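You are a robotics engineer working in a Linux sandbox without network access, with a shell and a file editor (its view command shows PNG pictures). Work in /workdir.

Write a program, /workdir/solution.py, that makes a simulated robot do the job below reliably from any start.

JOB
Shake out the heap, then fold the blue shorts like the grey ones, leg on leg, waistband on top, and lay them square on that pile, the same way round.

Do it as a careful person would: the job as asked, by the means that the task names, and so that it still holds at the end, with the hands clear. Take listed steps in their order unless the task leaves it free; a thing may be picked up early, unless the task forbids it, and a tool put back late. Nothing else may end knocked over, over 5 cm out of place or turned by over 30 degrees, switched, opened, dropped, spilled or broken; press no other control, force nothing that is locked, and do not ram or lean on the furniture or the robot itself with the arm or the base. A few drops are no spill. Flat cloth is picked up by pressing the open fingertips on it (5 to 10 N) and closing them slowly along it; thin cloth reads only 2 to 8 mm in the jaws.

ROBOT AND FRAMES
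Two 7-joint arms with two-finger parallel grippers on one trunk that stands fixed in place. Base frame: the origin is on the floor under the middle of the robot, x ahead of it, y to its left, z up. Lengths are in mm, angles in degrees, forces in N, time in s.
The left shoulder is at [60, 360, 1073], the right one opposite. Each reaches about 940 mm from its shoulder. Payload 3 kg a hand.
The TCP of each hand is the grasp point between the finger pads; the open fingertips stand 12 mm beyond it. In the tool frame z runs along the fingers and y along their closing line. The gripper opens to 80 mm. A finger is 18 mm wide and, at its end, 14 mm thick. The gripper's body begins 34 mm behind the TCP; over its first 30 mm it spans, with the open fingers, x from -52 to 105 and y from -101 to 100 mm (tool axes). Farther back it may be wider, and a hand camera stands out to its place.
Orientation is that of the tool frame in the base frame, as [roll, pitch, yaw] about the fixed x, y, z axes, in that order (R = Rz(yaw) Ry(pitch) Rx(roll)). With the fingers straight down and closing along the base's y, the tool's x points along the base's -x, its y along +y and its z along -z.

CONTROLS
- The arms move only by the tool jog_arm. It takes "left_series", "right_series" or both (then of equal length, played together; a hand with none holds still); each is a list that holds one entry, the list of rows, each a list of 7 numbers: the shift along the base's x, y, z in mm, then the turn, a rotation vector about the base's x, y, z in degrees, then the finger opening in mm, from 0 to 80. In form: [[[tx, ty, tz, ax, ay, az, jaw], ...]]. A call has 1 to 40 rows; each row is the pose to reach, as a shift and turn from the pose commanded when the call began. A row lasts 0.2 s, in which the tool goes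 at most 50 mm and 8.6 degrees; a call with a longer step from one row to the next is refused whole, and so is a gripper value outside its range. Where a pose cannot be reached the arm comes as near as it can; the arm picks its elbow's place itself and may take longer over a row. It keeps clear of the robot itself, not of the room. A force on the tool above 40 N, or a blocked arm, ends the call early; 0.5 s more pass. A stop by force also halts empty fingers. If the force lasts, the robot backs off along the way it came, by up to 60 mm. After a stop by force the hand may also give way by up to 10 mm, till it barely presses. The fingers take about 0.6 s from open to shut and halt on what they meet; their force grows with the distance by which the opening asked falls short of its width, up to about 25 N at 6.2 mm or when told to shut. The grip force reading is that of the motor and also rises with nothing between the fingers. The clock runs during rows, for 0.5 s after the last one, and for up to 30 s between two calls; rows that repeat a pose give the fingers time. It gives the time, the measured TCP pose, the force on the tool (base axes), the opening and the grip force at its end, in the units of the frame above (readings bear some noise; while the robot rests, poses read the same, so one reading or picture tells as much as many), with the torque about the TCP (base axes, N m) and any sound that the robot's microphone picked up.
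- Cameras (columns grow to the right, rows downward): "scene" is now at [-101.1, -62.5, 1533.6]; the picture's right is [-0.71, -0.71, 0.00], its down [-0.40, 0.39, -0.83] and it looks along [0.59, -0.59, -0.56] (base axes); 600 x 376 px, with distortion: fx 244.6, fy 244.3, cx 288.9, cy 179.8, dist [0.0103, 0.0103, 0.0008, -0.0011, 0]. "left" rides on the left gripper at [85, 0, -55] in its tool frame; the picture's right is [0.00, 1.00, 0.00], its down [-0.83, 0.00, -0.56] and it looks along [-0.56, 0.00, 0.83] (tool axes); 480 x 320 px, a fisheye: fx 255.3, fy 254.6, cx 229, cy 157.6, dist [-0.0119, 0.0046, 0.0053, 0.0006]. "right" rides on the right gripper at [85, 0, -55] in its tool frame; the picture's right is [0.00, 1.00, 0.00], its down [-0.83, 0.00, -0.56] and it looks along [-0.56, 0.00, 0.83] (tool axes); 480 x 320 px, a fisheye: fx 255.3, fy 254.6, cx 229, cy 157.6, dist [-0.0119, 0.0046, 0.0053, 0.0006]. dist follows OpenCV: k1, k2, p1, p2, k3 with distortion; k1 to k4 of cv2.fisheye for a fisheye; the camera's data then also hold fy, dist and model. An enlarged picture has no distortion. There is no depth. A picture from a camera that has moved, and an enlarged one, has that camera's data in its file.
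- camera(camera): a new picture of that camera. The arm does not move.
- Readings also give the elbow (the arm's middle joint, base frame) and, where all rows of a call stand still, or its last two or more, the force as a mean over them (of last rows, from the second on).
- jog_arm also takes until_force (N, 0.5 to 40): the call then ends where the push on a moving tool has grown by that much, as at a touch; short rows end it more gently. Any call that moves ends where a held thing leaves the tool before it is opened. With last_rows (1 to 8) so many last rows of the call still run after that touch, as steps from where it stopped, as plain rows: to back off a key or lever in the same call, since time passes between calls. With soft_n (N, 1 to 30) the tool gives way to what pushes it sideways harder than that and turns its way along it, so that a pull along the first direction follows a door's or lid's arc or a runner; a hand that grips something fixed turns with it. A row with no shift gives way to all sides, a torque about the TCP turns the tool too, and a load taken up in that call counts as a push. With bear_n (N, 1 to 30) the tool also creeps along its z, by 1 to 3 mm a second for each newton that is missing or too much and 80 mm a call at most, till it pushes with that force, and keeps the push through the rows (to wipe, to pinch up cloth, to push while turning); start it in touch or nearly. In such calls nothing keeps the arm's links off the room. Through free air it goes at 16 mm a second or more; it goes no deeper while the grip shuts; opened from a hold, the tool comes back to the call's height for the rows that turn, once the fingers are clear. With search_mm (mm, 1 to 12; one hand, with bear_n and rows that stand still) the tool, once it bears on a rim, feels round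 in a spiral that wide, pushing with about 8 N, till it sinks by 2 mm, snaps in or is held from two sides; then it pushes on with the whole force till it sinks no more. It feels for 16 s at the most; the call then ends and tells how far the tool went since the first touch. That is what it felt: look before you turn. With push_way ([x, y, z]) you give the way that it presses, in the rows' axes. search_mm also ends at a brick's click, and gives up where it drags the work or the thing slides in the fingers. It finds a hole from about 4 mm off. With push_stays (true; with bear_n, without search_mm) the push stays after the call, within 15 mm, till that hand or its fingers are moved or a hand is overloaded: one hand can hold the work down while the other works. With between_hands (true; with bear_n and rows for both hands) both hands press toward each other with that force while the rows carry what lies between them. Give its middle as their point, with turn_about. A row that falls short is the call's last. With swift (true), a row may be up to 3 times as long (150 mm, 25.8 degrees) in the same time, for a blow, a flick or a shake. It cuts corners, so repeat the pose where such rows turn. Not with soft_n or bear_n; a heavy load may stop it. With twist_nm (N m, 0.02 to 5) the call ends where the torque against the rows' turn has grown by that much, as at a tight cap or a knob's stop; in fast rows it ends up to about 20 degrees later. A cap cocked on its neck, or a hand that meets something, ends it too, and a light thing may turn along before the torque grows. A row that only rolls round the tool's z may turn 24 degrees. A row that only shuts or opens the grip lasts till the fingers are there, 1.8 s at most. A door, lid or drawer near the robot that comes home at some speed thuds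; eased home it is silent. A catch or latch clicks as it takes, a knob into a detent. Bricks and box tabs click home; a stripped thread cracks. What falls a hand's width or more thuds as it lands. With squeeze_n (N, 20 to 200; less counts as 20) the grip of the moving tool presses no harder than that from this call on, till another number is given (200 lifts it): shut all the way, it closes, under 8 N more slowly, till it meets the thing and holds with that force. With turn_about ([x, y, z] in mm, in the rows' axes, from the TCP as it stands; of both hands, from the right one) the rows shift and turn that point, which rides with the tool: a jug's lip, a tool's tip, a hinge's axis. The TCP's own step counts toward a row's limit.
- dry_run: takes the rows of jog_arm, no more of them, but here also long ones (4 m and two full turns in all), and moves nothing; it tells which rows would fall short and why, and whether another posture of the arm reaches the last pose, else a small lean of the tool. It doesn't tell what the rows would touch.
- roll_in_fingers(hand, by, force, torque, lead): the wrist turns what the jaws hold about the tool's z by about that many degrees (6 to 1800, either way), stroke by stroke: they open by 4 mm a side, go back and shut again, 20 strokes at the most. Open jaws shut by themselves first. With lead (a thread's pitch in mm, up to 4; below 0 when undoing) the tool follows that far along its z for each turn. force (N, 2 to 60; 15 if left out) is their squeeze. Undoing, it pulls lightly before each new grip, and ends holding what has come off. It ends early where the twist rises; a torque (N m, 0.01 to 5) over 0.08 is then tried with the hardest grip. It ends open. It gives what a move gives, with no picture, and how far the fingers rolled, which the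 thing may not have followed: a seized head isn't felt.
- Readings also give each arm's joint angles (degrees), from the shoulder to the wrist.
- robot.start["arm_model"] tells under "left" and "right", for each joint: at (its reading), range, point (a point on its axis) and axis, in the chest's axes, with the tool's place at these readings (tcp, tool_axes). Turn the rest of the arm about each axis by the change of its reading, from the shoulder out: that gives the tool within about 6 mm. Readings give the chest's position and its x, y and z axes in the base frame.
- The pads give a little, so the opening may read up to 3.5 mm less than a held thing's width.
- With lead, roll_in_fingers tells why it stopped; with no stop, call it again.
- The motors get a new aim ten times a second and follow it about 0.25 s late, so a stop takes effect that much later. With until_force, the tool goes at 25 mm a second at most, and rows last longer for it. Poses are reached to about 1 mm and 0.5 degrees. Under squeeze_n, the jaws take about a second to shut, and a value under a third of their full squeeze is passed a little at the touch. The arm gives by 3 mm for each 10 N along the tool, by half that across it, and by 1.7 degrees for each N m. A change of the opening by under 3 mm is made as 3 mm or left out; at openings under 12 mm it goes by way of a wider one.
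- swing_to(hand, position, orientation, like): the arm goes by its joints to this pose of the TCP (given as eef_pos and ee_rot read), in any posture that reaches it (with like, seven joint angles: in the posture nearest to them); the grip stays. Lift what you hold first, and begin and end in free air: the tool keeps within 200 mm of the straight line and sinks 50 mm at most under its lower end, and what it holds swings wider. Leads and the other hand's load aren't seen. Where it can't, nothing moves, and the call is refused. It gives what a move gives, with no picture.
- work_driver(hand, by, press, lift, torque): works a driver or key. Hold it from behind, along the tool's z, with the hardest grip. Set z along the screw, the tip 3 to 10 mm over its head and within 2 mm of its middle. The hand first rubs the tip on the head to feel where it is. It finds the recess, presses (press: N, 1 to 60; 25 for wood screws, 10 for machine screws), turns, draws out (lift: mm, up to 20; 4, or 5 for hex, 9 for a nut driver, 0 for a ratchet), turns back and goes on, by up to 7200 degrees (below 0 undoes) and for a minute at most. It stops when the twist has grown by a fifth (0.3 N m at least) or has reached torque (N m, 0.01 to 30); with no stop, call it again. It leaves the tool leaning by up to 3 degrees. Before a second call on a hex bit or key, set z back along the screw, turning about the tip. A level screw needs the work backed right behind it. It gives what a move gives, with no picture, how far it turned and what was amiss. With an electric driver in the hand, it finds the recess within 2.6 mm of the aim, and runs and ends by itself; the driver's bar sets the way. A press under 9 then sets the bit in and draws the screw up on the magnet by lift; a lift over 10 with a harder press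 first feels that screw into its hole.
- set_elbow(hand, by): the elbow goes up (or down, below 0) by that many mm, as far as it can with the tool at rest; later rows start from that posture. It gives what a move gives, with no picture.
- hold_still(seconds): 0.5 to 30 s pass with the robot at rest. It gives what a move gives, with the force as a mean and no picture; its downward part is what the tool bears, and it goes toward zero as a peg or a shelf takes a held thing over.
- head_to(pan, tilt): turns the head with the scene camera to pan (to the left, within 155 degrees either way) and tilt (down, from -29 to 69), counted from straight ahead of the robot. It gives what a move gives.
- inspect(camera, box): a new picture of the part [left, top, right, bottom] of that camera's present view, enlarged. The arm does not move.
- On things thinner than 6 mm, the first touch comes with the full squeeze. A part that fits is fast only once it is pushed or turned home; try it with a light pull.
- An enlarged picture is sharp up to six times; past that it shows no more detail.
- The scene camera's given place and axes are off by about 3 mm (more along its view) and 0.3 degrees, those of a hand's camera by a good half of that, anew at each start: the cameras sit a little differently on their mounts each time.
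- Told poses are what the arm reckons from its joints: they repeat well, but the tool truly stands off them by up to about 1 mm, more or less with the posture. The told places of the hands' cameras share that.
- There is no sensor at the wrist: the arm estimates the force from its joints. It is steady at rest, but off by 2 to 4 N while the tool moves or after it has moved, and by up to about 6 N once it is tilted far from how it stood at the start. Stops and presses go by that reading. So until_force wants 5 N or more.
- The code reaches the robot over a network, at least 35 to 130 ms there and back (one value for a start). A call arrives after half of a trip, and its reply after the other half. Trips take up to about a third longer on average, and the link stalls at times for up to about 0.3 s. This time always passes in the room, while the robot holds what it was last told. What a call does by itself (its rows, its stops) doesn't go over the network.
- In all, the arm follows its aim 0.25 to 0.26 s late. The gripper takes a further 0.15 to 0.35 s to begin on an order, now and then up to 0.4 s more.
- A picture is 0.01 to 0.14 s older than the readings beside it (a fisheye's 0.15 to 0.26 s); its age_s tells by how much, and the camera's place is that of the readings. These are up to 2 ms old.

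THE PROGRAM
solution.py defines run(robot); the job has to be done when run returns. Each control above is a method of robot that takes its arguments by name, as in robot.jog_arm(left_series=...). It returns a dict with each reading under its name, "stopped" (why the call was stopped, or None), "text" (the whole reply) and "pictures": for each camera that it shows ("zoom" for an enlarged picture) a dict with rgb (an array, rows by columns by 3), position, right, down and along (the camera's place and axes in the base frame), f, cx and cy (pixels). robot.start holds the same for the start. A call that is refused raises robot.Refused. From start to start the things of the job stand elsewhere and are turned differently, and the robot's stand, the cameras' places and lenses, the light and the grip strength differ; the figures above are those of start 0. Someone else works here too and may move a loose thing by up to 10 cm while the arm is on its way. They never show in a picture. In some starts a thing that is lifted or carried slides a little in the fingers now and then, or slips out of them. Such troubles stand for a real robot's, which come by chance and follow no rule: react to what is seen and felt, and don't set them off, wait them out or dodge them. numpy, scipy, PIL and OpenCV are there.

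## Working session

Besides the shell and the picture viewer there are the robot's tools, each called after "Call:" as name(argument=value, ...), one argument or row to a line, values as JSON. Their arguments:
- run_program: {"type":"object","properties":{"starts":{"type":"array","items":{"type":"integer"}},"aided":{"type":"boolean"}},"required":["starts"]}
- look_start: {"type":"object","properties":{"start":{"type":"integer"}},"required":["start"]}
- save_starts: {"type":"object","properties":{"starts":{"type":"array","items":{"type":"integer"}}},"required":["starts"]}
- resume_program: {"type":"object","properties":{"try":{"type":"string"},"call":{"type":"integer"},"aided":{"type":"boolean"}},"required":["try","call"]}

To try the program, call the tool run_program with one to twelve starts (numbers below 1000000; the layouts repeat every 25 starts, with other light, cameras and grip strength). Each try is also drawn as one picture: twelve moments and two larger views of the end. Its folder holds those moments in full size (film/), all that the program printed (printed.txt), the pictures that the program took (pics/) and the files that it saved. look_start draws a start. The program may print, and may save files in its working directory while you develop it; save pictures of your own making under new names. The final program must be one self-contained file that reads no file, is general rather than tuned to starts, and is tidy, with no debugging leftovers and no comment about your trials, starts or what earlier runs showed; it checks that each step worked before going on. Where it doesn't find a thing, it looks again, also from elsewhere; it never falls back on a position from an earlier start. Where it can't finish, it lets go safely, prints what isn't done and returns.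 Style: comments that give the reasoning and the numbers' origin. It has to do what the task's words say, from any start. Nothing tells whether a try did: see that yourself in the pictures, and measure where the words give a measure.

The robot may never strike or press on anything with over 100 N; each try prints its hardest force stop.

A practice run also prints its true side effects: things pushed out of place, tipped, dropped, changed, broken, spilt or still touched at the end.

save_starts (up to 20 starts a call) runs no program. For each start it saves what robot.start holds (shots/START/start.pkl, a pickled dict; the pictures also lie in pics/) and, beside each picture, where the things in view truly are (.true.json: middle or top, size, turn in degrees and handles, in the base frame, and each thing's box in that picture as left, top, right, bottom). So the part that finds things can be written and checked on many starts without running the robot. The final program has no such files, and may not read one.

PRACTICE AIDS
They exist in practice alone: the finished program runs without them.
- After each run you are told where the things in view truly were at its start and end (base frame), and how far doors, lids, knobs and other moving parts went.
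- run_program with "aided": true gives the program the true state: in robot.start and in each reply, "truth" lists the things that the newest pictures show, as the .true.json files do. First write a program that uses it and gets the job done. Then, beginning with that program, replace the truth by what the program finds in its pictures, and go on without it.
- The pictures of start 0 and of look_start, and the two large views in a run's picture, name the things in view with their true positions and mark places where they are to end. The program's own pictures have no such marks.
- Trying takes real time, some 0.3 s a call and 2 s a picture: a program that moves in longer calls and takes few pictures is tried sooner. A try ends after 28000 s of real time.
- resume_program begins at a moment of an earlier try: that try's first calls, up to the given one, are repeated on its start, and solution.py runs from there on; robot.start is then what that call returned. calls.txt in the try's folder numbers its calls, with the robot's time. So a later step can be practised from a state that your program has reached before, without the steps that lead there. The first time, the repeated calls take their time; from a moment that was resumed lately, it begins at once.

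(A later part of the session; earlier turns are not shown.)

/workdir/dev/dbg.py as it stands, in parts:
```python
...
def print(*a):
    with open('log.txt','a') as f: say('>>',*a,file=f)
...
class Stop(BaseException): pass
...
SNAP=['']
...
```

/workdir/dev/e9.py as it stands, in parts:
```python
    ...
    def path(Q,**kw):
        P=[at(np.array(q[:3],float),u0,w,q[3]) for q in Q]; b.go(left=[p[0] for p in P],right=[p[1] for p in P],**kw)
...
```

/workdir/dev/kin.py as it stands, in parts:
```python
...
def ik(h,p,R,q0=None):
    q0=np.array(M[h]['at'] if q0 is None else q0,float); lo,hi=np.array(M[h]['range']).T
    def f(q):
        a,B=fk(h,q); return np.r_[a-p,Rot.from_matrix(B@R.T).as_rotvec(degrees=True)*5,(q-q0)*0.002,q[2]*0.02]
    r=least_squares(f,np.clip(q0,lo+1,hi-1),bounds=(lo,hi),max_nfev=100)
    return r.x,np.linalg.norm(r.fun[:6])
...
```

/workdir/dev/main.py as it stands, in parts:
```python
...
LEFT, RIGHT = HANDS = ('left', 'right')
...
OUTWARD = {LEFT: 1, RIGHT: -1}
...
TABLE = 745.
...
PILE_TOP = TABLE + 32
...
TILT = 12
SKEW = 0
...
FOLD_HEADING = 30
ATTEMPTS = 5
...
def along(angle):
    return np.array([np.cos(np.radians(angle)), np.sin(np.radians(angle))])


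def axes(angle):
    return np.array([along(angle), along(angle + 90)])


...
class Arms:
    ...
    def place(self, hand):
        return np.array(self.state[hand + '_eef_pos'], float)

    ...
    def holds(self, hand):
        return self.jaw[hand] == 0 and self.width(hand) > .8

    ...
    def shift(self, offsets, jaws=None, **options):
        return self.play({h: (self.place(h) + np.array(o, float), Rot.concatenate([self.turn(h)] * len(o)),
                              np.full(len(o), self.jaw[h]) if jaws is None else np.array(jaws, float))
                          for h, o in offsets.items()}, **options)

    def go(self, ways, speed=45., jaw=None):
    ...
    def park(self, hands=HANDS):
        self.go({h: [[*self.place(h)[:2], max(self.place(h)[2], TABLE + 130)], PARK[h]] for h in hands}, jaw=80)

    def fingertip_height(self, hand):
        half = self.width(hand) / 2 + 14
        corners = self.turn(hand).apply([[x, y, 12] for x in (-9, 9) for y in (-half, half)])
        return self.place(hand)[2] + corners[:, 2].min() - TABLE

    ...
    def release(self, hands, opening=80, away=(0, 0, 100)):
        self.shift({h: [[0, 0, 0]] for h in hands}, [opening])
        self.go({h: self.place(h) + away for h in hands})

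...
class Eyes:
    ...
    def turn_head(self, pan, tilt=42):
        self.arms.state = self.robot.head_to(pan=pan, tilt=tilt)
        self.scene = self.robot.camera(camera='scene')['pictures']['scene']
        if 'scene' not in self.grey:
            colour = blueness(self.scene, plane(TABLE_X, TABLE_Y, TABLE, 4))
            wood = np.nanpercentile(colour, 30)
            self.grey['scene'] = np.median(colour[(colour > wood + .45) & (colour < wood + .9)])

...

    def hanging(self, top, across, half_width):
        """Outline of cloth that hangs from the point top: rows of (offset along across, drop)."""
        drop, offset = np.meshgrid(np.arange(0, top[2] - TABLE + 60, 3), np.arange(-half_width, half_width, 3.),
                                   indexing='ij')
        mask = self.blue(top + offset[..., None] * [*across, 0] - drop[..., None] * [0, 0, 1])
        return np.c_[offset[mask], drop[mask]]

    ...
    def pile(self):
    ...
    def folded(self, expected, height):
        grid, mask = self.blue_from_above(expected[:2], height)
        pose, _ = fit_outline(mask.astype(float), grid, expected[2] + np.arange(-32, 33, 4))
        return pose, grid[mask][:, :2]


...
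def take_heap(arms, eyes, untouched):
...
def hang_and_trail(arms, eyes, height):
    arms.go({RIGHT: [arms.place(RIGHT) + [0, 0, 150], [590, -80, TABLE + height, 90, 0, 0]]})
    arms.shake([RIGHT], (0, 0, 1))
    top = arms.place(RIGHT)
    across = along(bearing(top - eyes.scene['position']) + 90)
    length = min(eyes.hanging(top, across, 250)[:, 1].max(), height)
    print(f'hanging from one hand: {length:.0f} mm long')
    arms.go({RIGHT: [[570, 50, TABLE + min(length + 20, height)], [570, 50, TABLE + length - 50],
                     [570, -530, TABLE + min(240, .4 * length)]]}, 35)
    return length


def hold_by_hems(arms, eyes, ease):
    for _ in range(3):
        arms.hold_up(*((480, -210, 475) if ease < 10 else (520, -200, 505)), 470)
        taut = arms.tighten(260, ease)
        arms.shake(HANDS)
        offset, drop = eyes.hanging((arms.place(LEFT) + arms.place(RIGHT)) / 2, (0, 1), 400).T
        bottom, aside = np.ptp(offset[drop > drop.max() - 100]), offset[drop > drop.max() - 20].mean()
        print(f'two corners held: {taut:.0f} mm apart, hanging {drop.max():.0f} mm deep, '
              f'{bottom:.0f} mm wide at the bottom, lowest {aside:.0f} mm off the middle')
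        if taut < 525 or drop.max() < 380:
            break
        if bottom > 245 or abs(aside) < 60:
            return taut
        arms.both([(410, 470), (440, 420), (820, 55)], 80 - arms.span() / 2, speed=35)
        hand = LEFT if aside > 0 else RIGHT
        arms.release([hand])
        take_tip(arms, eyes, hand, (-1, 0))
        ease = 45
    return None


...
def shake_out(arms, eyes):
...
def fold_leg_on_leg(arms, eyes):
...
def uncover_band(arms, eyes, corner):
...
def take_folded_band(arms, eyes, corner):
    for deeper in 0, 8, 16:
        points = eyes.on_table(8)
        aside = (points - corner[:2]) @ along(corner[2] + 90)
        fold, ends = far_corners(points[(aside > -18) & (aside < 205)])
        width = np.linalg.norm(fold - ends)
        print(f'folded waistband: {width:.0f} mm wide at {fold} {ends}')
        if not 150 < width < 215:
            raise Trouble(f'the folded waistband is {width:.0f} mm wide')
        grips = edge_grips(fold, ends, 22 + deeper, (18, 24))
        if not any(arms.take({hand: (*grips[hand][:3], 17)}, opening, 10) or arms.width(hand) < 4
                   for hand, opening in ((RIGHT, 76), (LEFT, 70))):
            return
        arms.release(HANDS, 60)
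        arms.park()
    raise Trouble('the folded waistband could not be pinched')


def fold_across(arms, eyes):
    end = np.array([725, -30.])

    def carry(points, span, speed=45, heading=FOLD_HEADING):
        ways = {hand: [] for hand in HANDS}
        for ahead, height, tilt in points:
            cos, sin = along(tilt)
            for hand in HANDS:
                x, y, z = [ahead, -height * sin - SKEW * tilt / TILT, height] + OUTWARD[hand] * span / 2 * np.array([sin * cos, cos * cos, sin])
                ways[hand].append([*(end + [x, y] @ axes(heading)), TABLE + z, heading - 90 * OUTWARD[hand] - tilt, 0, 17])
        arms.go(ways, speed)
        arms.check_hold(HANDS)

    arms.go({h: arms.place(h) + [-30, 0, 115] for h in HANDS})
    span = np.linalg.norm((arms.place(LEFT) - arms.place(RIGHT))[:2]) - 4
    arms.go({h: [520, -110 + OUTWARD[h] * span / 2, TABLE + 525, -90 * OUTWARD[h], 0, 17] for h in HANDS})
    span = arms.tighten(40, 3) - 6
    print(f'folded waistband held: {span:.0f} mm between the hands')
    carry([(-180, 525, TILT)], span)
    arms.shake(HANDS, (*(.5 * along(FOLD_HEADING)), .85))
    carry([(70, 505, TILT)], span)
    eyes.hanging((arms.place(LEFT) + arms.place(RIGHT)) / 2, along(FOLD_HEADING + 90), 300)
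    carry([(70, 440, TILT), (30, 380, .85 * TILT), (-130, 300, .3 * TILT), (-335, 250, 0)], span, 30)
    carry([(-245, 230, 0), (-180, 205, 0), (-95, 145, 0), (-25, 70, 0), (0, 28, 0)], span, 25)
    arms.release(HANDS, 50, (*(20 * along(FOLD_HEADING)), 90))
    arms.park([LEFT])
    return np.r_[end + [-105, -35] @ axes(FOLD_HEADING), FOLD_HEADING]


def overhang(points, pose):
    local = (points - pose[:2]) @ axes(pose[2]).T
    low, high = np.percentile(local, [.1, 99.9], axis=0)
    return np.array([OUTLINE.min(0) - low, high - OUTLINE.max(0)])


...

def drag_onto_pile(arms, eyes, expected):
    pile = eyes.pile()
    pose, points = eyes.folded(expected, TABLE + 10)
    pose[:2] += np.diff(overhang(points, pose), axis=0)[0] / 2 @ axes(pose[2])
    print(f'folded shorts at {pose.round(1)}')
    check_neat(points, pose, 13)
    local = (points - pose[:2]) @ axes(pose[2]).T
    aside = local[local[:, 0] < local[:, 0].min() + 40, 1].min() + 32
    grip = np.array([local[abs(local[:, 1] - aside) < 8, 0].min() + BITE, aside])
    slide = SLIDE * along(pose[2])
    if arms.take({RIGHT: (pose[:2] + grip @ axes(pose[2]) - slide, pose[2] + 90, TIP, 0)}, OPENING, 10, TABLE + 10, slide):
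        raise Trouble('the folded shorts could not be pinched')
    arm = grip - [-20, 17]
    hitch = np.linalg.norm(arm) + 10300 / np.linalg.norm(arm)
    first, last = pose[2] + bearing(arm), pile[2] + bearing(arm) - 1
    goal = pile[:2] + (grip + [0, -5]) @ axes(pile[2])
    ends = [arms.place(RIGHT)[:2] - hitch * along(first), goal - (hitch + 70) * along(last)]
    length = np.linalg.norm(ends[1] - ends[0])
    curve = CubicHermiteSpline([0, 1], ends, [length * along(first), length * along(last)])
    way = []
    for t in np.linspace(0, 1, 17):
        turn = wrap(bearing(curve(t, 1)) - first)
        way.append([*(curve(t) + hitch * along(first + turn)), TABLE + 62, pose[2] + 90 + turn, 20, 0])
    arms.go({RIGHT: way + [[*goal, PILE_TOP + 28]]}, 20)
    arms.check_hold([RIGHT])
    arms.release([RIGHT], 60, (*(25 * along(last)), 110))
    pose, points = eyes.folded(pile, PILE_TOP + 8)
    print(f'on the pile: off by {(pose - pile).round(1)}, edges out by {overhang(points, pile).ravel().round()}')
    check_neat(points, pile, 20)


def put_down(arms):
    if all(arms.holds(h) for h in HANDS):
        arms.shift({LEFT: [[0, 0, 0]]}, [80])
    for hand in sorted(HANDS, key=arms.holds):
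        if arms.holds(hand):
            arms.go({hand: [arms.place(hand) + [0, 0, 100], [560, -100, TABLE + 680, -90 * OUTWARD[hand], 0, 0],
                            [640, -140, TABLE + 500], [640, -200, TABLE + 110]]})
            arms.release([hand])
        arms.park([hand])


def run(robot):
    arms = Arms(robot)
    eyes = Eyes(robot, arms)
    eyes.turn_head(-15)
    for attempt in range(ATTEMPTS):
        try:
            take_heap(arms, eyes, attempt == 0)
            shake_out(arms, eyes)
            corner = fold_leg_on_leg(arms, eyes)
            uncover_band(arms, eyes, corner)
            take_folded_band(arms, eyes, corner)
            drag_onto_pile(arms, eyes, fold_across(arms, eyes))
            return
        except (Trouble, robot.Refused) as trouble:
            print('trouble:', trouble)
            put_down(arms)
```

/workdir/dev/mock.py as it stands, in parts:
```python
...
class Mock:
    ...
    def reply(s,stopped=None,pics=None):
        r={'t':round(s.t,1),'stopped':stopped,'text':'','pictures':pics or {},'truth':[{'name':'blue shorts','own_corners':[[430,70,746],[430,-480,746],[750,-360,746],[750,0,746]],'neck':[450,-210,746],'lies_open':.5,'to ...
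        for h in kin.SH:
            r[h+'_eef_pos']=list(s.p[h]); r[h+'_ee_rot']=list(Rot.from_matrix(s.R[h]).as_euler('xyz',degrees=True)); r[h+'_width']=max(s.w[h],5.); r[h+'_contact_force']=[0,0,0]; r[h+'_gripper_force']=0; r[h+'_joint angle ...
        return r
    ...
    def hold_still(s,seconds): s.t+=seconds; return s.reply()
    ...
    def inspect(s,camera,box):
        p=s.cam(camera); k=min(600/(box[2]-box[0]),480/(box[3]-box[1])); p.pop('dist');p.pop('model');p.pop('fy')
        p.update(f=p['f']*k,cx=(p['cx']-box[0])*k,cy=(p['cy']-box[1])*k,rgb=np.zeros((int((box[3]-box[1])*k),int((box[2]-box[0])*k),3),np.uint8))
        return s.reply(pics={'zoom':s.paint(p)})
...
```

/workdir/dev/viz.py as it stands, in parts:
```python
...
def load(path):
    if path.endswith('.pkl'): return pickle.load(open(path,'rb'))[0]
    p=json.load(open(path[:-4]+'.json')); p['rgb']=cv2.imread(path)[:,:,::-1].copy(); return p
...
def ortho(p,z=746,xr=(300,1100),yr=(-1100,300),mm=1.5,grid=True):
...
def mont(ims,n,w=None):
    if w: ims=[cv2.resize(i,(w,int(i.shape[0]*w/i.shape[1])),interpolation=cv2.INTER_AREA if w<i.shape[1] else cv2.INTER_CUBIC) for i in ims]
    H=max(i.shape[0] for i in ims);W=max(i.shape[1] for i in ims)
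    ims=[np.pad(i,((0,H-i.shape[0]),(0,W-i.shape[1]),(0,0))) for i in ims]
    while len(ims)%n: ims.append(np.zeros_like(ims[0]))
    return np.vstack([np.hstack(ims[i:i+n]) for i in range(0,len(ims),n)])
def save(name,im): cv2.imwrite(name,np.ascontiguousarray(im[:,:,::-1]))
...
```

View /workdir/v1.png

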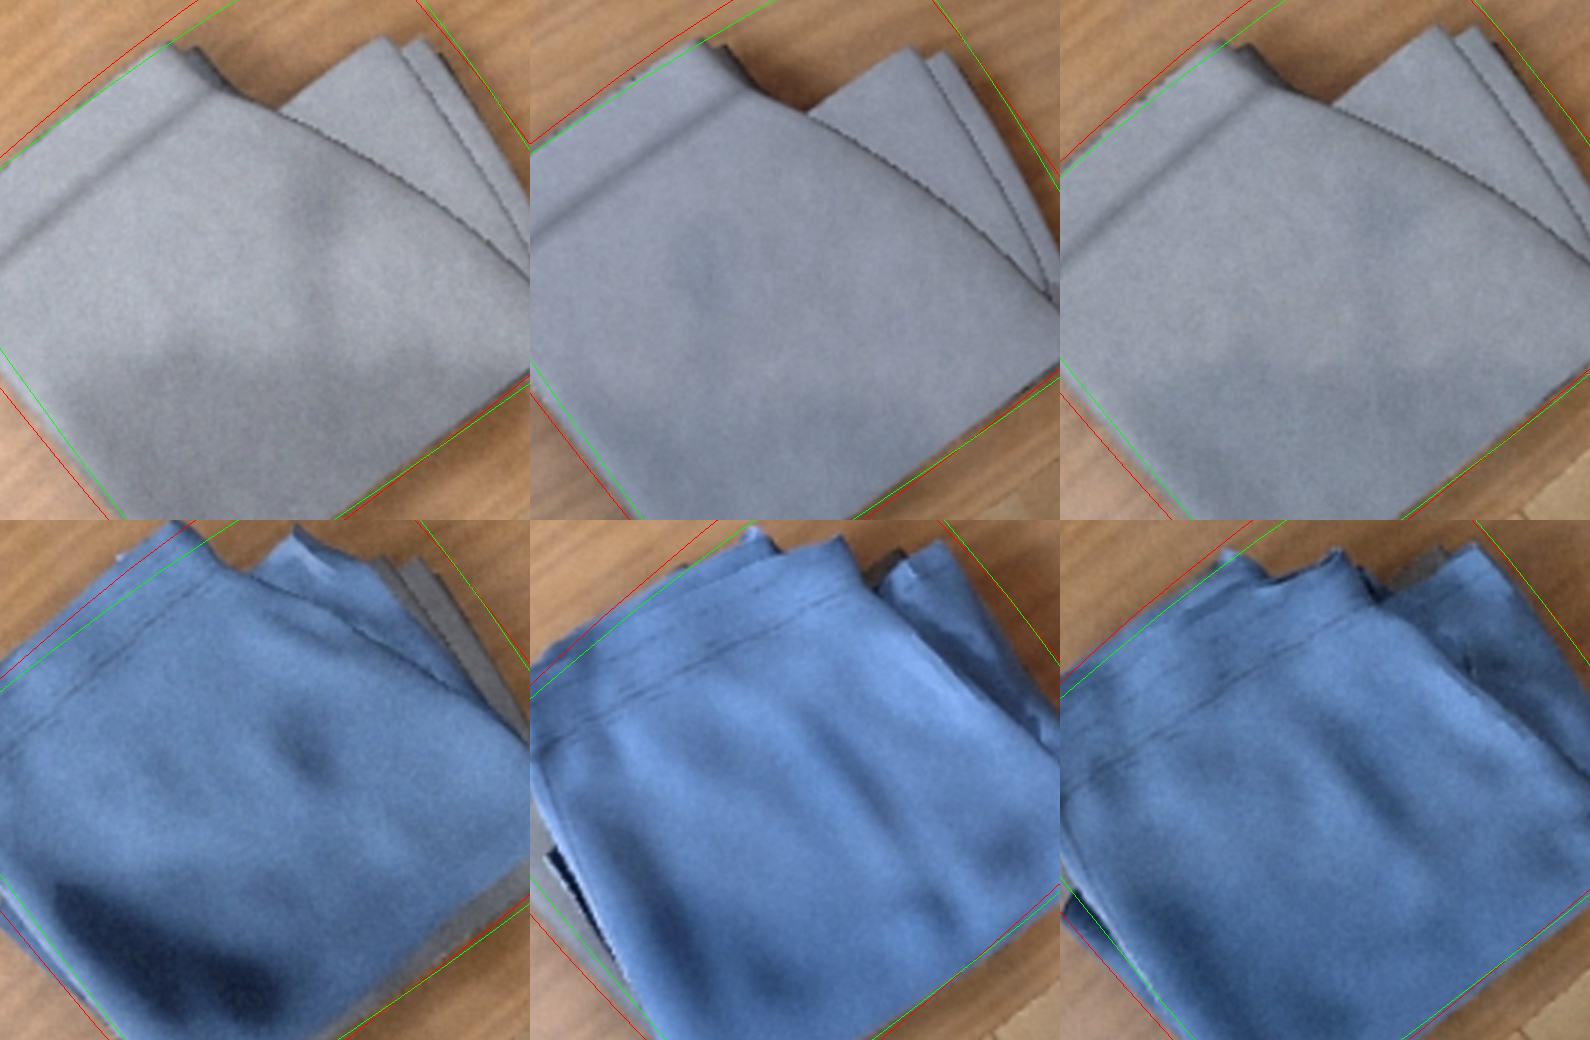

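```bash
cd /workdir; grep -h "PIC.*dragontopileR" runs/02[01]*/log.txt | sed 's/.*open/open/' | sort | uniq -c; python3 -c "
from PIL import Image
im=Image.open('runs/023_start13/film.png'); print(im.size); w,h=im.size; im.crop((0,int(h*.55),w,h)).save('v1.png')"
```

```text
      2 open', 0.28, 'top', 785.0)
      3 open', 0.28, 'top', 789.0)
      1 open', 0.28, 'top', 814.0)
      1 open', 0.28, 'top', 822.0)
      2 open', 0.29, 'top', 788.0)
      3 open', 0.29, 'top', 789.0)
      2 open', 0.29, 'top', 791.0)
      1 open', 0.29, 'top', 811.0)
      1 open', 0.3, 'top', 809.0)
      1 open', 0.3, 'top', 814.0)
      1 open', 0.3, 'top', 822.0)
      2 open', 0.31, 'top', 786.0)
      2 open', 0.32, 'top', 783.0)
      1 open', 0.32, 'top', 814.0)
      2 open', 0.36, 'top', 789.0)
      3 open', 0.36, 'top', 803.0)
      1 open', 0.36, 'top', 816.0)
      2 open', 0.37, 'top', 805.0)
      1 open', 0.48, 'top', 819.0)
(1280, 1000)
```

View /workdir/v1.png

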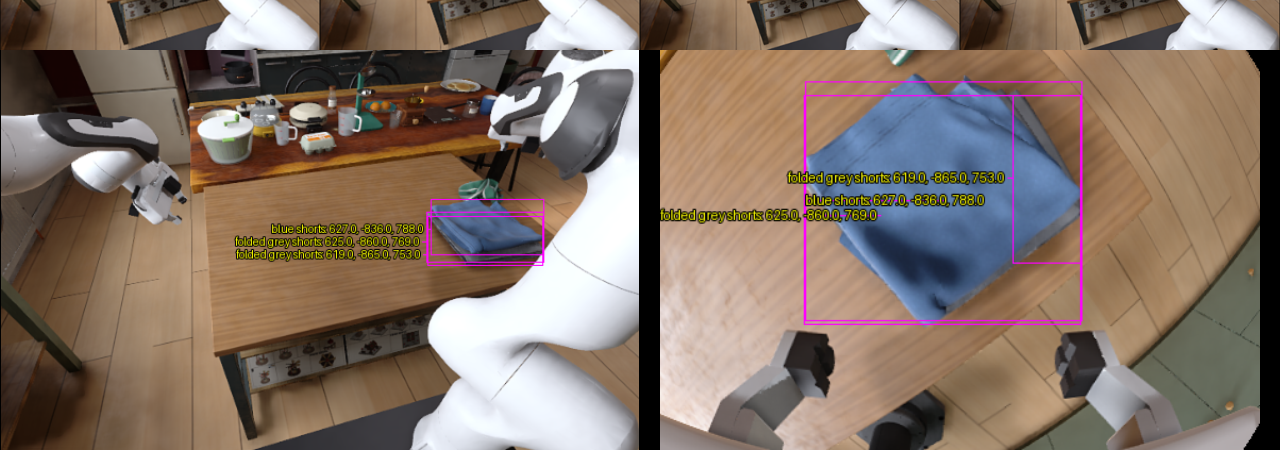

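```bash
cd /workdir; cat > dev/r24.py <<'E'
def variant(k): return {}
def gate(tag,m,t): pass
def _run(robot):
    arms=Arms(robot); eyes=Eyes(robot,arms); eyes.turn_head(-15)
    arms.go({LEFT:[[600,220,900,-90,0,50],[600,200,750,-90,0,52]]})
    def look():
        pose,points=eyes.folded(np.array([650,-104,28.]),TABLE+10)
        print(f'folded shorts at {pose.round(1)}'); print('edges out by',overhang(points,pose).ravel().round())
        SNAP[0]='side'; side(eyes)
        return pose,points
    pose,points=look()
    local=(points-pose[:2])@axes(pose[2]).T
    edge=local[abs(local[:,0]-35)<10,1].min()
    spot=pose[:2]+np.array([35,edge+20])@axes(pose[2])
    ang=[pose[2]+90,0,0]
    arms.go({RIGHT:[[*spot,TABLE+110,*ang],[*spot,TABLE+40,*ang]]},jaw=0)
    arms.shift({RIGHT:[[0,0,-4*i] for i in range(1,12)]},until_force=5)
    w=np.r_[along(pose[2]-90),0]
    arms.shift({RIGHT:[w*d for d in (0,5,10,15,20,25,30,30)]},bear_n=5,push_way=[0,0,-1])
    arms.shift({RIGHT:[[0,0,20],[0,0,60]]})
    pose,points=look()
    for u,v in (-112,95),(-112,0),(-112,-85),(-30,100):
        spot=pose[:2]+np.array([u,v])@axes(pose[2]); ang=[pose[2],0,0]
        arms.go({RIGHT:[[*spot,TABLE+90,*ang],[*spot,TABLE+45,*ang]]},jaw=40)
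        arms.shift({RIGHT:[[0,0,-4*i] for i in range(1,12)]},until_force=8)
        arms.shift({RIGHT:[[0,0,20],[0,0,60]]})
    look()
def side(eyes): eyes.robot.inspect(camera=LEFT,box=[110,90,350,250])
E
cat dev/main.py dev/dbg.py dev/r24.py > solution.py
```

```text
(no output)
```

Call:
resume_program(
  try="021_start13",
  call=87,
  aided=true,
)

```text
start 13: the program ran to its end; ended at 251 s after 28 calls; force stops 0; side effects: none; picture: runs/024_start13/film.png
truly, at the start (base frame, mm): blue shorts middle [632.0, -355.0, 778.0], its own corners (two of the hem, then the upper outer ends) [[583.0, -344.0, 746.0], [589.0, -461.0, 746.0], [697.0, -476.0, 748.0], [724.0, -326.0, 748.0]], the middle of its top edge [652.0, -431.0, 746.0], 18% lying open
truly, at the end (base frame, mm): blue shorts middle [640.0, -105.0, 756.0], its own corners (two of the hem, then the upper outer ends) [[781.0, -179.0, 758.0], [756.0, -174.0, 746.0], [803.0, -105.0, 765.0], [782.0, -75.0, 754.0]], the middle of its top edge [734.0, 54.0, 763.0], 28% lying open; bamboo bed tray middle [765.0, -65.0, 573.0], turned -90.0 degrees
t 250.5 []
```

```bash
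cd /workdir; cut -c1-190 runs/024_start13/log.txt; python3 - <<'E'
import sys; sys.path.insert(0,'dev')
from viz import *
d='runs/024_start13/'
ims=[ortho(load(f),757,(450,850),(-330,100),.8,grid=True) for f in sorted(glob.glob(d+'p_*lookR.pkl'))]
ims+=[cv2.resize(load(f)['rgb'],(ims[0].shape[1],358)) for f in sorted(glob.glob(d+'p_*sideL.pkl'))]
save('v1.png',mont(ims,3))
E
```

```text
>> variant 18 {}
1 201.4 _run turn_head l:[480, 280, 1000] F[0, 2, 1] w80.0 r:[776, -78, 863] F[0, 1, -2] w49.6 
2   PIC 1 run ([[772, -161, 765], [747, -163, 746], [799, -100, 767], [779, -70, 754]], 'neck', [732.0, 59.0, 764.0], 'open', 0.28, 'top', 789.0)
3 204.5 _run go l:[600, 199, 750] F[0, 3, 1] w80.0 
4 208.1 look folded r:[600, -126, 1099] F[1, 1, -1] w79.6 
5   PIC 2 lookR ([[772, -161, 765], [747, -163, 746], [799, -100, 767], [779, -70, 754]], 'neck', [732.0, 59.0, 764.0], 'open', 0.28, 'top', 789.0)
>> folded shorts at [ 655.8 -109.3   25.1]
>> edges out by [ 12. -16.   2.   0.]
6   PIC 3 sideL ([[772, -161, 765], [747, -163, 746], [799, -100, 767], [779, -70, 754]], 'neck', [732.0, 59.0, 764.0], 'open', 0.28, 'top', 789.0)
7 211.9 _run go r:[727, -179, 786] F[-1, 1, 1] w0.0 
8 214.0 _run shift r:[727, -179, 764] F[0, -1, 3] w0.0 8 (right hand): the force on the tool changed by as much as 
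9 216.1 _run shift r:[740, -206, 762] F[-1, 4, 2] w0.0 
10 217.2 _run shift r:[740, -207, 819] F[0, 1, 0] w0.0 
11 220.8 look folded r:[599, -126, 1100] F[1, 0, 0] w79.6 
12   PIC 4 lookR ([[781, -179, 758], [756, -174, 746], [803, -105, 765], [782, -75, 753]], 'neck', [734.0, 54.0, 763.0], 'open', 0.28, 'top', 790.0)
>> folded shorts at [ 658.1 -113.    24.9]
>> edges out by [ 13. -15.   2.   0.]
13   PIC 5 sideL ([[781, -179, 758], [756, -174, 746], [803, -105, 765], [782, -75, 753]], 'neck', [734.0, 54.0, 763.0], 'open', 0.28, 'top', 790.0)
14 226.8 _run go r:[516, -74, 791] F[-1, 0, 2] w39.6 
15 229.0 _run shift r:[517, -74, 770] F[1, 0, 4] w39.6 8 (right hand): the force on the tool changed by as much as 
16 229.9 _run shift r:[516, -74, 829] F[0, 1, -2] w39.6 
17 231.7 _run go r:[557, -160, 790] F[-1, 1, 1] w39.6 
18 233.8 _run shift r:[558, -160, 769] F[0, 0, 2] w39.6 8 (right hand): the force on the tool changed by as much as 
19 234.8 _run shift r:[557, -160, 829] F[-1, 1, 0] w39.6 
20 236.4 _run go r:[592, -237, 790] F[0, 1, 1] w39.6 
21 238.6 _run shift r:[593, -237, 767] F[-1, 0, 4] w39.6 8 (right hand): the force on the tool changed by as much as 
22 239.5 _run shift r:[591, -238, 825] F[0, 0, 0] w39.6 
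23 241.7 _run go r:[589, -34, 791] F[-1, 1, 0] w39.6 
24 243.8 _run shift r:[590, -34, 772] F[1, 1, 3] w39.6 8 (right hand): the force on the tool changed by as much as 
25 244.7 _run shift r:[589, -35, 830] F[-1, 0, -1] w39.6 
26 250.5 look folded r:[600, -126, 1101] F[0, 1, -1] w79.6 
27   PIC 6 lookR ([[781, -179, 758], [756, -174, 746], [803, -105, 765], [782, -75, 754]], 'neck', [734.0, 54.0, 763.0], 'open', 0.28, 'top', 780.0)
>> folded shorts at [ 659.1 -114.1   24.2]
>> edges out by [ 15. -15.   2.   0.]
28   PIC 7 sideL ([[781, -179, 758], [756, -174, 746], [803, -105, 765], [782, -75, 754]], 'neck', [734.0, 54.0, 763.0], 'open', 0.28, 'top', 780.0)
```

View /workdir/v1.png

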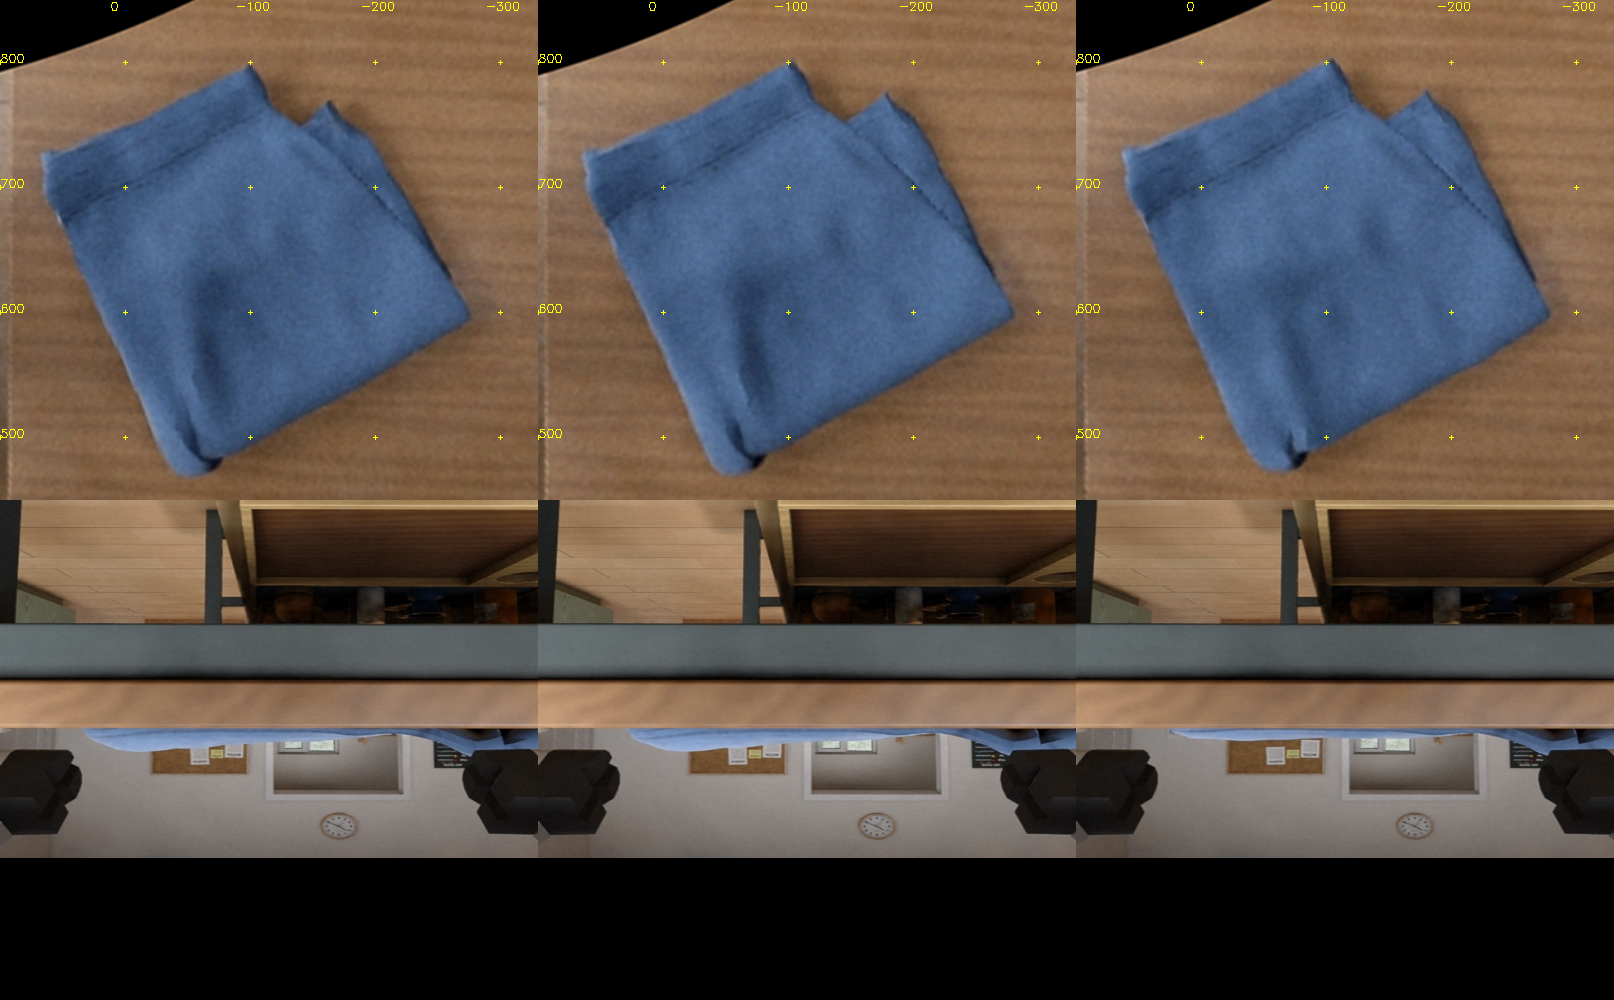

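```bash
cd /workdir; python3 - <<'E'
s=open('dev/main.py').read()
s=s.replace('''        """Outline of cloth that hangs from the point top: rows of (offset along across, drop)."""
''','''        """Outline of cloth that hangs from the point top: rows of (offset along across, drop)."""
        self.arms.state = self.robot.hold_still(seconds=settle)
''').replace("def hanging(self, top, across, half_width):","def hanging(self, top, across, half_width, settle):")
s=s.replace("eyes.hanging(top, across, 250)","eyes.hanging(top, across, 250, .5)")
s=s.replace("""        offset, drop = eyes.hanging((arms.place(LEFT) + arms.place(RIGHT)) / 2, (0, 1), 400).T
        bottom, aside = np.ptp(offset[drop > drop.max() - 100]), offset[drop > drop.max() - 20].mean()
        print(f'two corners held: {taut:.0f} mm apart, hanging {drop.max():.0f} mm deep, '
              f'{bottom:.0f} mm wide at the bottom, lowest {aside:.0f} mm off the middle')
        if taut < 525 or drop.max() < 380:
""","""        for settle in 1.5, .6, .9:
          offset, drop = eyes.hanging((arms.place(LEFT) + arms.place(RIGHT)) / 2, (0, 1), 400, settle).T
          bottom, aside = np.ptp(offset[drop > drop.max() - 100]), offset[drop > drop.max() - 20].mean()
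          print(f'two corners held: {taut:.0f} mm apart, hanging {drop.max():.0f} mm deep, '
              f'{bottom:.0f} mm wide at the bottom, lowest {aside:.0f} mm off the middle')
        if taut < 525 or drop.max() < 335:
""")
s=s.replace("    eyes.hanging((arms.place(LEFT) + arms.place(RIGHT)) / 2, along(FOLD_HEADING + 90), 300)\n","")
s=s.replace("if not 150 < width < 215:","if not 140 < width < 215:")
s=s.replace("(grip + [0, -5]) @ axes(pile[2])","(grip + [-9, -5]) @ axes(pile[2])")
s=s.replace("""    pose, points = eyes.folded(pile, PILE_TOP + 8)
""","""    pose, points = eyes.folded(pile, PILE_TOP + 8)
    print(f'before patting: off by {(pose - pile).round(1)}, edges out by {overhang(points, pile).ravel().round()}')
    pat_smooth(arms, pose)
    pose, points = eyes.folded(pile, PILE_TOP + 8)
""")
s=s.replace("""def drag_onto_pile(""","""def pat_smooth(arms, pose):
    for spot in pose[:2] + [(-112, -85), (-112, 5), (-112, 95), (-45, 90), (25, 90)] @ axes(pose[2]):
        lifted = [*arms.place(RIGHT)[:2], max(arms.place(RIGHT)[2], PILE_TOP + 70)]
        arms.go({RIGHT: [lifted, [*spot, PILE_TOP + 70, pose[2], 0, 0], [*spot, PILE_TOP + 42]]}, jaw=35)
        arms.shift({RIGHT: [[0, 0, -4 * i] for i in range(1, 8)]}, until_force=7)


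def drag_onto_pile(""")
s=s.replace('''    def fingertip_height(''','''    def reset(self, hand):
        rise = np.clip(TABLE + 150 - self.place(hand)[2], 0, 150)
        self.shift({hand: np.outer(np.arange(1, 5) / 4, [0, 0, rise])})
        self.state = self.robot.swing_to(hand=hand, position=[500, -90 + 330 * OUTWARD[hand], TABLE + 450],
                                         orientation=[180, 0, 180], like=self.robot.start[hand + '_joint angles'])
        self.angles[hand] = np.zeros(3)

    def fingertip_height(''')
a=s.index("def put_down(arms):"); 
s=s[:a]+'''def put_down(arms):
    holder = next((hand for hand in (RIGHT, LEFT) if arms.holds(hand)), None)
    for hand in sorted(HANDS, key=lambda hand: hand == holder):
        if hand != holder:
            arms.shift({hand: [[0, 0, 0]]}, [80])
        arms.reset(hand)
        if hand == holder:
            arms.go({hand: [[560, -100, TABLE + 680, -90 * OUTWARD[hand], 0, 0],
                            [640, -140, TABLE + 500], [640, -200, TABLE + 110]]})
            arms.release([hand])
        arms.park([hand])


def run(robot):
    arms = Arms(robot)
    eyes = Eyes(robot, arms)
    eyes.turn_head(-15)
    for attempt in range(ATTEMPTS):
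        try:
            take_heap(arms, eyes, attempt == 0)
            shake_out(arms, eyes)
            corner = fold_leg_on_leg(arms, eyes)
            uncover_band(arms, eyes, corner)
            take_folded_band(arms, eyes, corner)
            drag_onto_pile(arms, eyes, fold_across(arms, eyes))
            return
        except (Trouble, robot.Refused) as trouble:
            print('trouble:', trouble)
        try:
            put_down(arms)
        except (Trouble, robot.Refused) as trouble:
            print('trouble in putting down:', trouble)
'''
open('dev/main.py','w').write(s)
E
cat > dev/v25.py <<'E'
def variant(k):
    k%=12
    return dict(TILT=[13,17][k%2],SKEW=[0,15,30][k//2%3])
def gate(tag,m,t):
    if tag=='take_heap' and t>130: raise Stop('restart')
    if tag in('hold_by_hems','hang_and_trail') and t>175: raise Stop('slow')
E
cat dev/main.py dev/dbg.py dev/v25.py > solution.py; sed -n 1,200p dev/mock.py | head -70
```

```text
"""Offline stand-in: checks row limits and reach, and paints a blue patch where .shape() says."""
import sys, os, pickle, copy, numpy as np, cv2, importlib.util
sys.path.insert(0,'/workdir/dev')
from scipy.spatial.transform import Rotation as Rot
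import kin, viz
class Refused(Exception): pass
class Mock:
    Refused=Refused
    def __init__(s,k=0,useik=True):
        s.start=pickle.load(open(f'/workdir/shots/{k}/start.pkl','rb')); s.t=0; s.useik=useik
        s.p={h:np.array(s.start[h+'_eef_pos']) for h in kin.SH}; s.R={h:Rot.from_euler('xyz',s.start[h+'_ee_rot'],degrees=True).as_matrix() for h in kin.SH}
        s.q={h:np.array(s.start[h+'_joint angles']) for h in kin.SH}; s.w={h:80. for h in kin.SH}; s.pan,s.tilt=s.start['head pan, tilt']; s.n=0; s.hangs=0; s.pile=np.array([(619,-710,6),(633,-816,0),(604,-785,15),(687,-693,14),(626,-790,-10),(572,-700,-9)][k%6],float)
    def reply(s,stopped=None,pics=None):
        r={'t':round(s.t,1),'stopped':stopped,'text':'','pictures':pics or {},'truth':[{'name':'blue shorts','own_corners':[[430,70,746],[430,-480,746],[750,-360,746],[750,0,746]],'neck':[450,-210,746],'lies_open':.5,'top_z':760},{'name':'folded grey shorts','centre':[660,-790,769],'yaw':-85}]}; s.n+=1
        for h in kin.SH:
            r[h+'_eef_pos']=list(s.p[h]); r[h+'_ee_rot']=list(Rot.from_matrix(s.R[h]).as_euler('xyz',degrees=True)); r[h+'_width']=max(s.w[h],5.); r[h+'_contact_force']=[0,0,0]; r[h+'_gripper_force']=0; r[h+'_joint angles']=list(s.q[h]); r[h+'_elbow']=list(kin.fk(h,s.q[h],True)[2][3])
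        return r
    def jog_arm(s,left_series=None,right_series=None,until_force=None,swift=False,**kw):
        stopped=None; ser={h:x[0] for h,x in(('left',left_series),('right',right_series)) if x}
        assert len({len(x) for x in ser.values()})==1
        for h,rows in ser.items():
            assert 1<=len(rows)<=40
            pp=np.zeros(3);pr=Rot.identity(); p0,R0=s.p[h].copy(),s.R[h].copy(); bad=0
            for i,r in enumerate(rows):
                k=3 if swift else 1; rr=Rot.from_rotvec(r[3:6],degrees=True)
                assert 0<=r[6]<=80
                if np.linalg.norm(np.array(r[:3])-pp)>50*k or np.degrees((rr*pr.inv()).magnitude())>8.6*k: raise Refused(f'{h} row {i} step {np.linalg.norm(np.array(r[:3])-pp)} {np.degrees((rr*pr.inv()).magnitude())}')
                pp=np.array(r[:3]);pr=rr; s.p[h]=p0+pp; s.R[h]=rr.as_matrix()@R0; s.w[h]=r[6]
                if s.useik and (i%3==2 or i==len(rows)-1):
                    s.q[h],e=kin.ik(h,s.p[h],s.R[h],s.q[h])
                    if e>3 and not bad: bad=1; print('  MOCK unreachable',h,s.p[h].round(),s.q[h].round(),round(e))
                if until_force and (s.p[h][2]<(793 if s.p[h][1]<-560 else 761) or (len(ser)==2 and i>len(rows)*(.2 if len(rows)<5 else .4 if len(rows)<10 else .65))): stopped='force'; break
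                low=min((s.p[h]+s.R[h]@[x,y,z])[2] for x in(-52,105) for y in(-100,100) for z in(-34,-64))
                if low<(785 if s.p[h][1]<-560 else 750) and s.p[h][0]>400 and not bad: bad=1; print('  MOCK body low',h,s.p[h].round(),round(low))
        A,B=[np.vstack([np.linspace(a,b,8) for a,b in zip(P[3:],P[4:]+[s.p[h]-s.R[h][:,2]*100])]) for h in kin.SH for P in[kin.fk(h,s.q[h],True)[2]]]
        d=np.linalg.norm(A[:,None]-B,axis=-1).min()
        if d<178: print('  MOCK arms close',round(d),s.p['left'].round(),s.p['right'].round())
        s.t+=0.2*len(rows)+0.6
        return s.reply(stopped)
    def hold_still(s,seconds): s.t+=seconds; return s.reply()
    def head_to(s,pan,tilt): s.pan,s.tilt=pan,tilt; s.t+=1; return s.reply()
    def set_elbow(s,hand,by): return s.reply()
    def cam(s,c):
        p=copy.deepcopy(s.start['pictures'][c])
        if c=='scene':
            R=Rot.from_euler('yz',[s.tilt,s.pan],degrees=True).as_matrix(); p.update(position=np.array([-90,-25,1513.]),along=R[:,0],right=-R[:,1],down=-R[:,2])
        else:
            R=s.R[c]; p.update(position=s.p[c]+R@[85,0,-55],right=R@[0,1,0],down=R@[-.8273,0,-.5617],along=R@[-.5617,0,.8273])
        return p
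    def polys(s):
        f=sys._getframe(); st=[]; loc={}
        while f: st.append(f.f_code.co_name); loc.setdefault(f.f_code.co_name,f.f_locals); f=f.f_back
        import main
        Z=lambda P,z=748: np.c_[np.array(P,float),np.full(len(P),z)]
        pile=Z(main.OUTLINE@main.axes(s.pile[2])+s.pile[:2],777); out=[(pile,(170,170,170))]; B=(90,130,185)
        g=s.p['right']; m=(g+s.p['left'])/2
        if 'hang_and_trail' in st: P=np.array([g+[0,-60,0],g+[0,60,0],g+[0,60,-400],g+[0,0,-(430 if g[2]<1400 else 640)],g+[0,-60,-400]])
        elif 'hanging' in st and 'fold_across' in st: P=np.array([g,s.p['left'],s.p['left']-[0,0,450],g-[0,0,450]])
        elif 'hanging' in st:
            s.hangs+=1
            P=m+np.array([[0,280,0],[0,-280,0],[0,-140,-420]]) if s.hangs==1 else m+np.array([[0,280,0],[0,-280,0],[0,-180,-420],[0,180,-420]])
        elif 'take_heap' in st: P=Z([[540,-250],[720,-250],[720,-470],[540,-470]],790)
        elif 'hold_by_hems' in st: P=Z([[820,80],[820,-480],[540,-290]])
        elif 'take_tip' in st: P=Z([[510,-110],[650,-300],[570,-450],[480,-250]])
        elif 'take_far_corners' in st: P=Z([[720,-10],[740,-378],[410,-480],[410,80]] if loc['take_far_corners']['least_width']<300 else [[780,85],[780,-465],[410,-380],[410,0]])
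        elif 'fold_leg_on_leg' in st: P=Z([[680,70],[680,-300],[415,-385],[415,140]])
        elif 'uncover_band' in st: P=Z([[685,-125],[685,-300],[415,-385],[415,-125],[650,80],[640,-120]])
        elif 'take_folded_band' in st: P=Z([[685,-125],[685,-300],[415,-385],[415,0]])
        elif s.p['right'][1]<-500 and 'folded' in st: P=pile+[5,5,8]
        elif 'drag_onto_pile' not in st: return out
```

```bash
cd /workdir; python3 - <<'E'
s=open('dev/mock.py').read()
s=s.replace("    def head_to(","""    def swing_to(s,hand,position,orientation,like):
        s.p[hand]=np.array(position,float); s.R[hand]=Rot.from_euler('xyz',orientation,degrees=True).as_matrix(); s.q[hand],e=kin.ik(hand,s.p[hand],s.R[hand],np.array(like)); print('  swing',hand,s.q[hand].round(),round(e)); return s.reply()
    def head_to(""")
s=s.replace("s.hangs==1","s.hangs<=3")
open('dev/mock.py','w').write(s)
E
rm -f /tmp/mock/*; python3 dev/mock.py 0 3 2>&1 | tail -30; grep ">>" /tmp/mock/log.txt | tail -8
```

```text
t 307.4 ['on the pile: off by [4.2 4.8 0. ], edges out by [-4. -4.  5.  5.]']
total 307.40000000000026 142
t 308.8 ['on the pile: off by [4.2 4.8 0. ], edges out by [-4. -4.  5.  5.]', 'on the pile: off by [4.6 4.8 0.2], edges out by [-5. -4.  6.  3.]']
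total 308.8000000000002 144
>> folded waistband: 172 mm wide at [ 679. -124.] [ 681. -296.]
>> folded waistband held: 140 mm between the hands
>> pile at [ 688.3 -692.7   13.9], contrast 0.86
>> folded shorts at [ 651.7 -111.6   30. ]
>> edges out by [-0.  0. -0.  0.] mm (near, right, far, left), 0 cm2 bare
>> before patting: off by [4.6 4.8 0.2], edges out by [-5. -4.  6.  3.]
>> on the pile: off by [4.6 4.8 0.2], edges out by [-5. -4.  6.  3.]
>> edges out by [-5. -4.  6.  3.] mm (near, right, far, left), 0 cm2 bare
```

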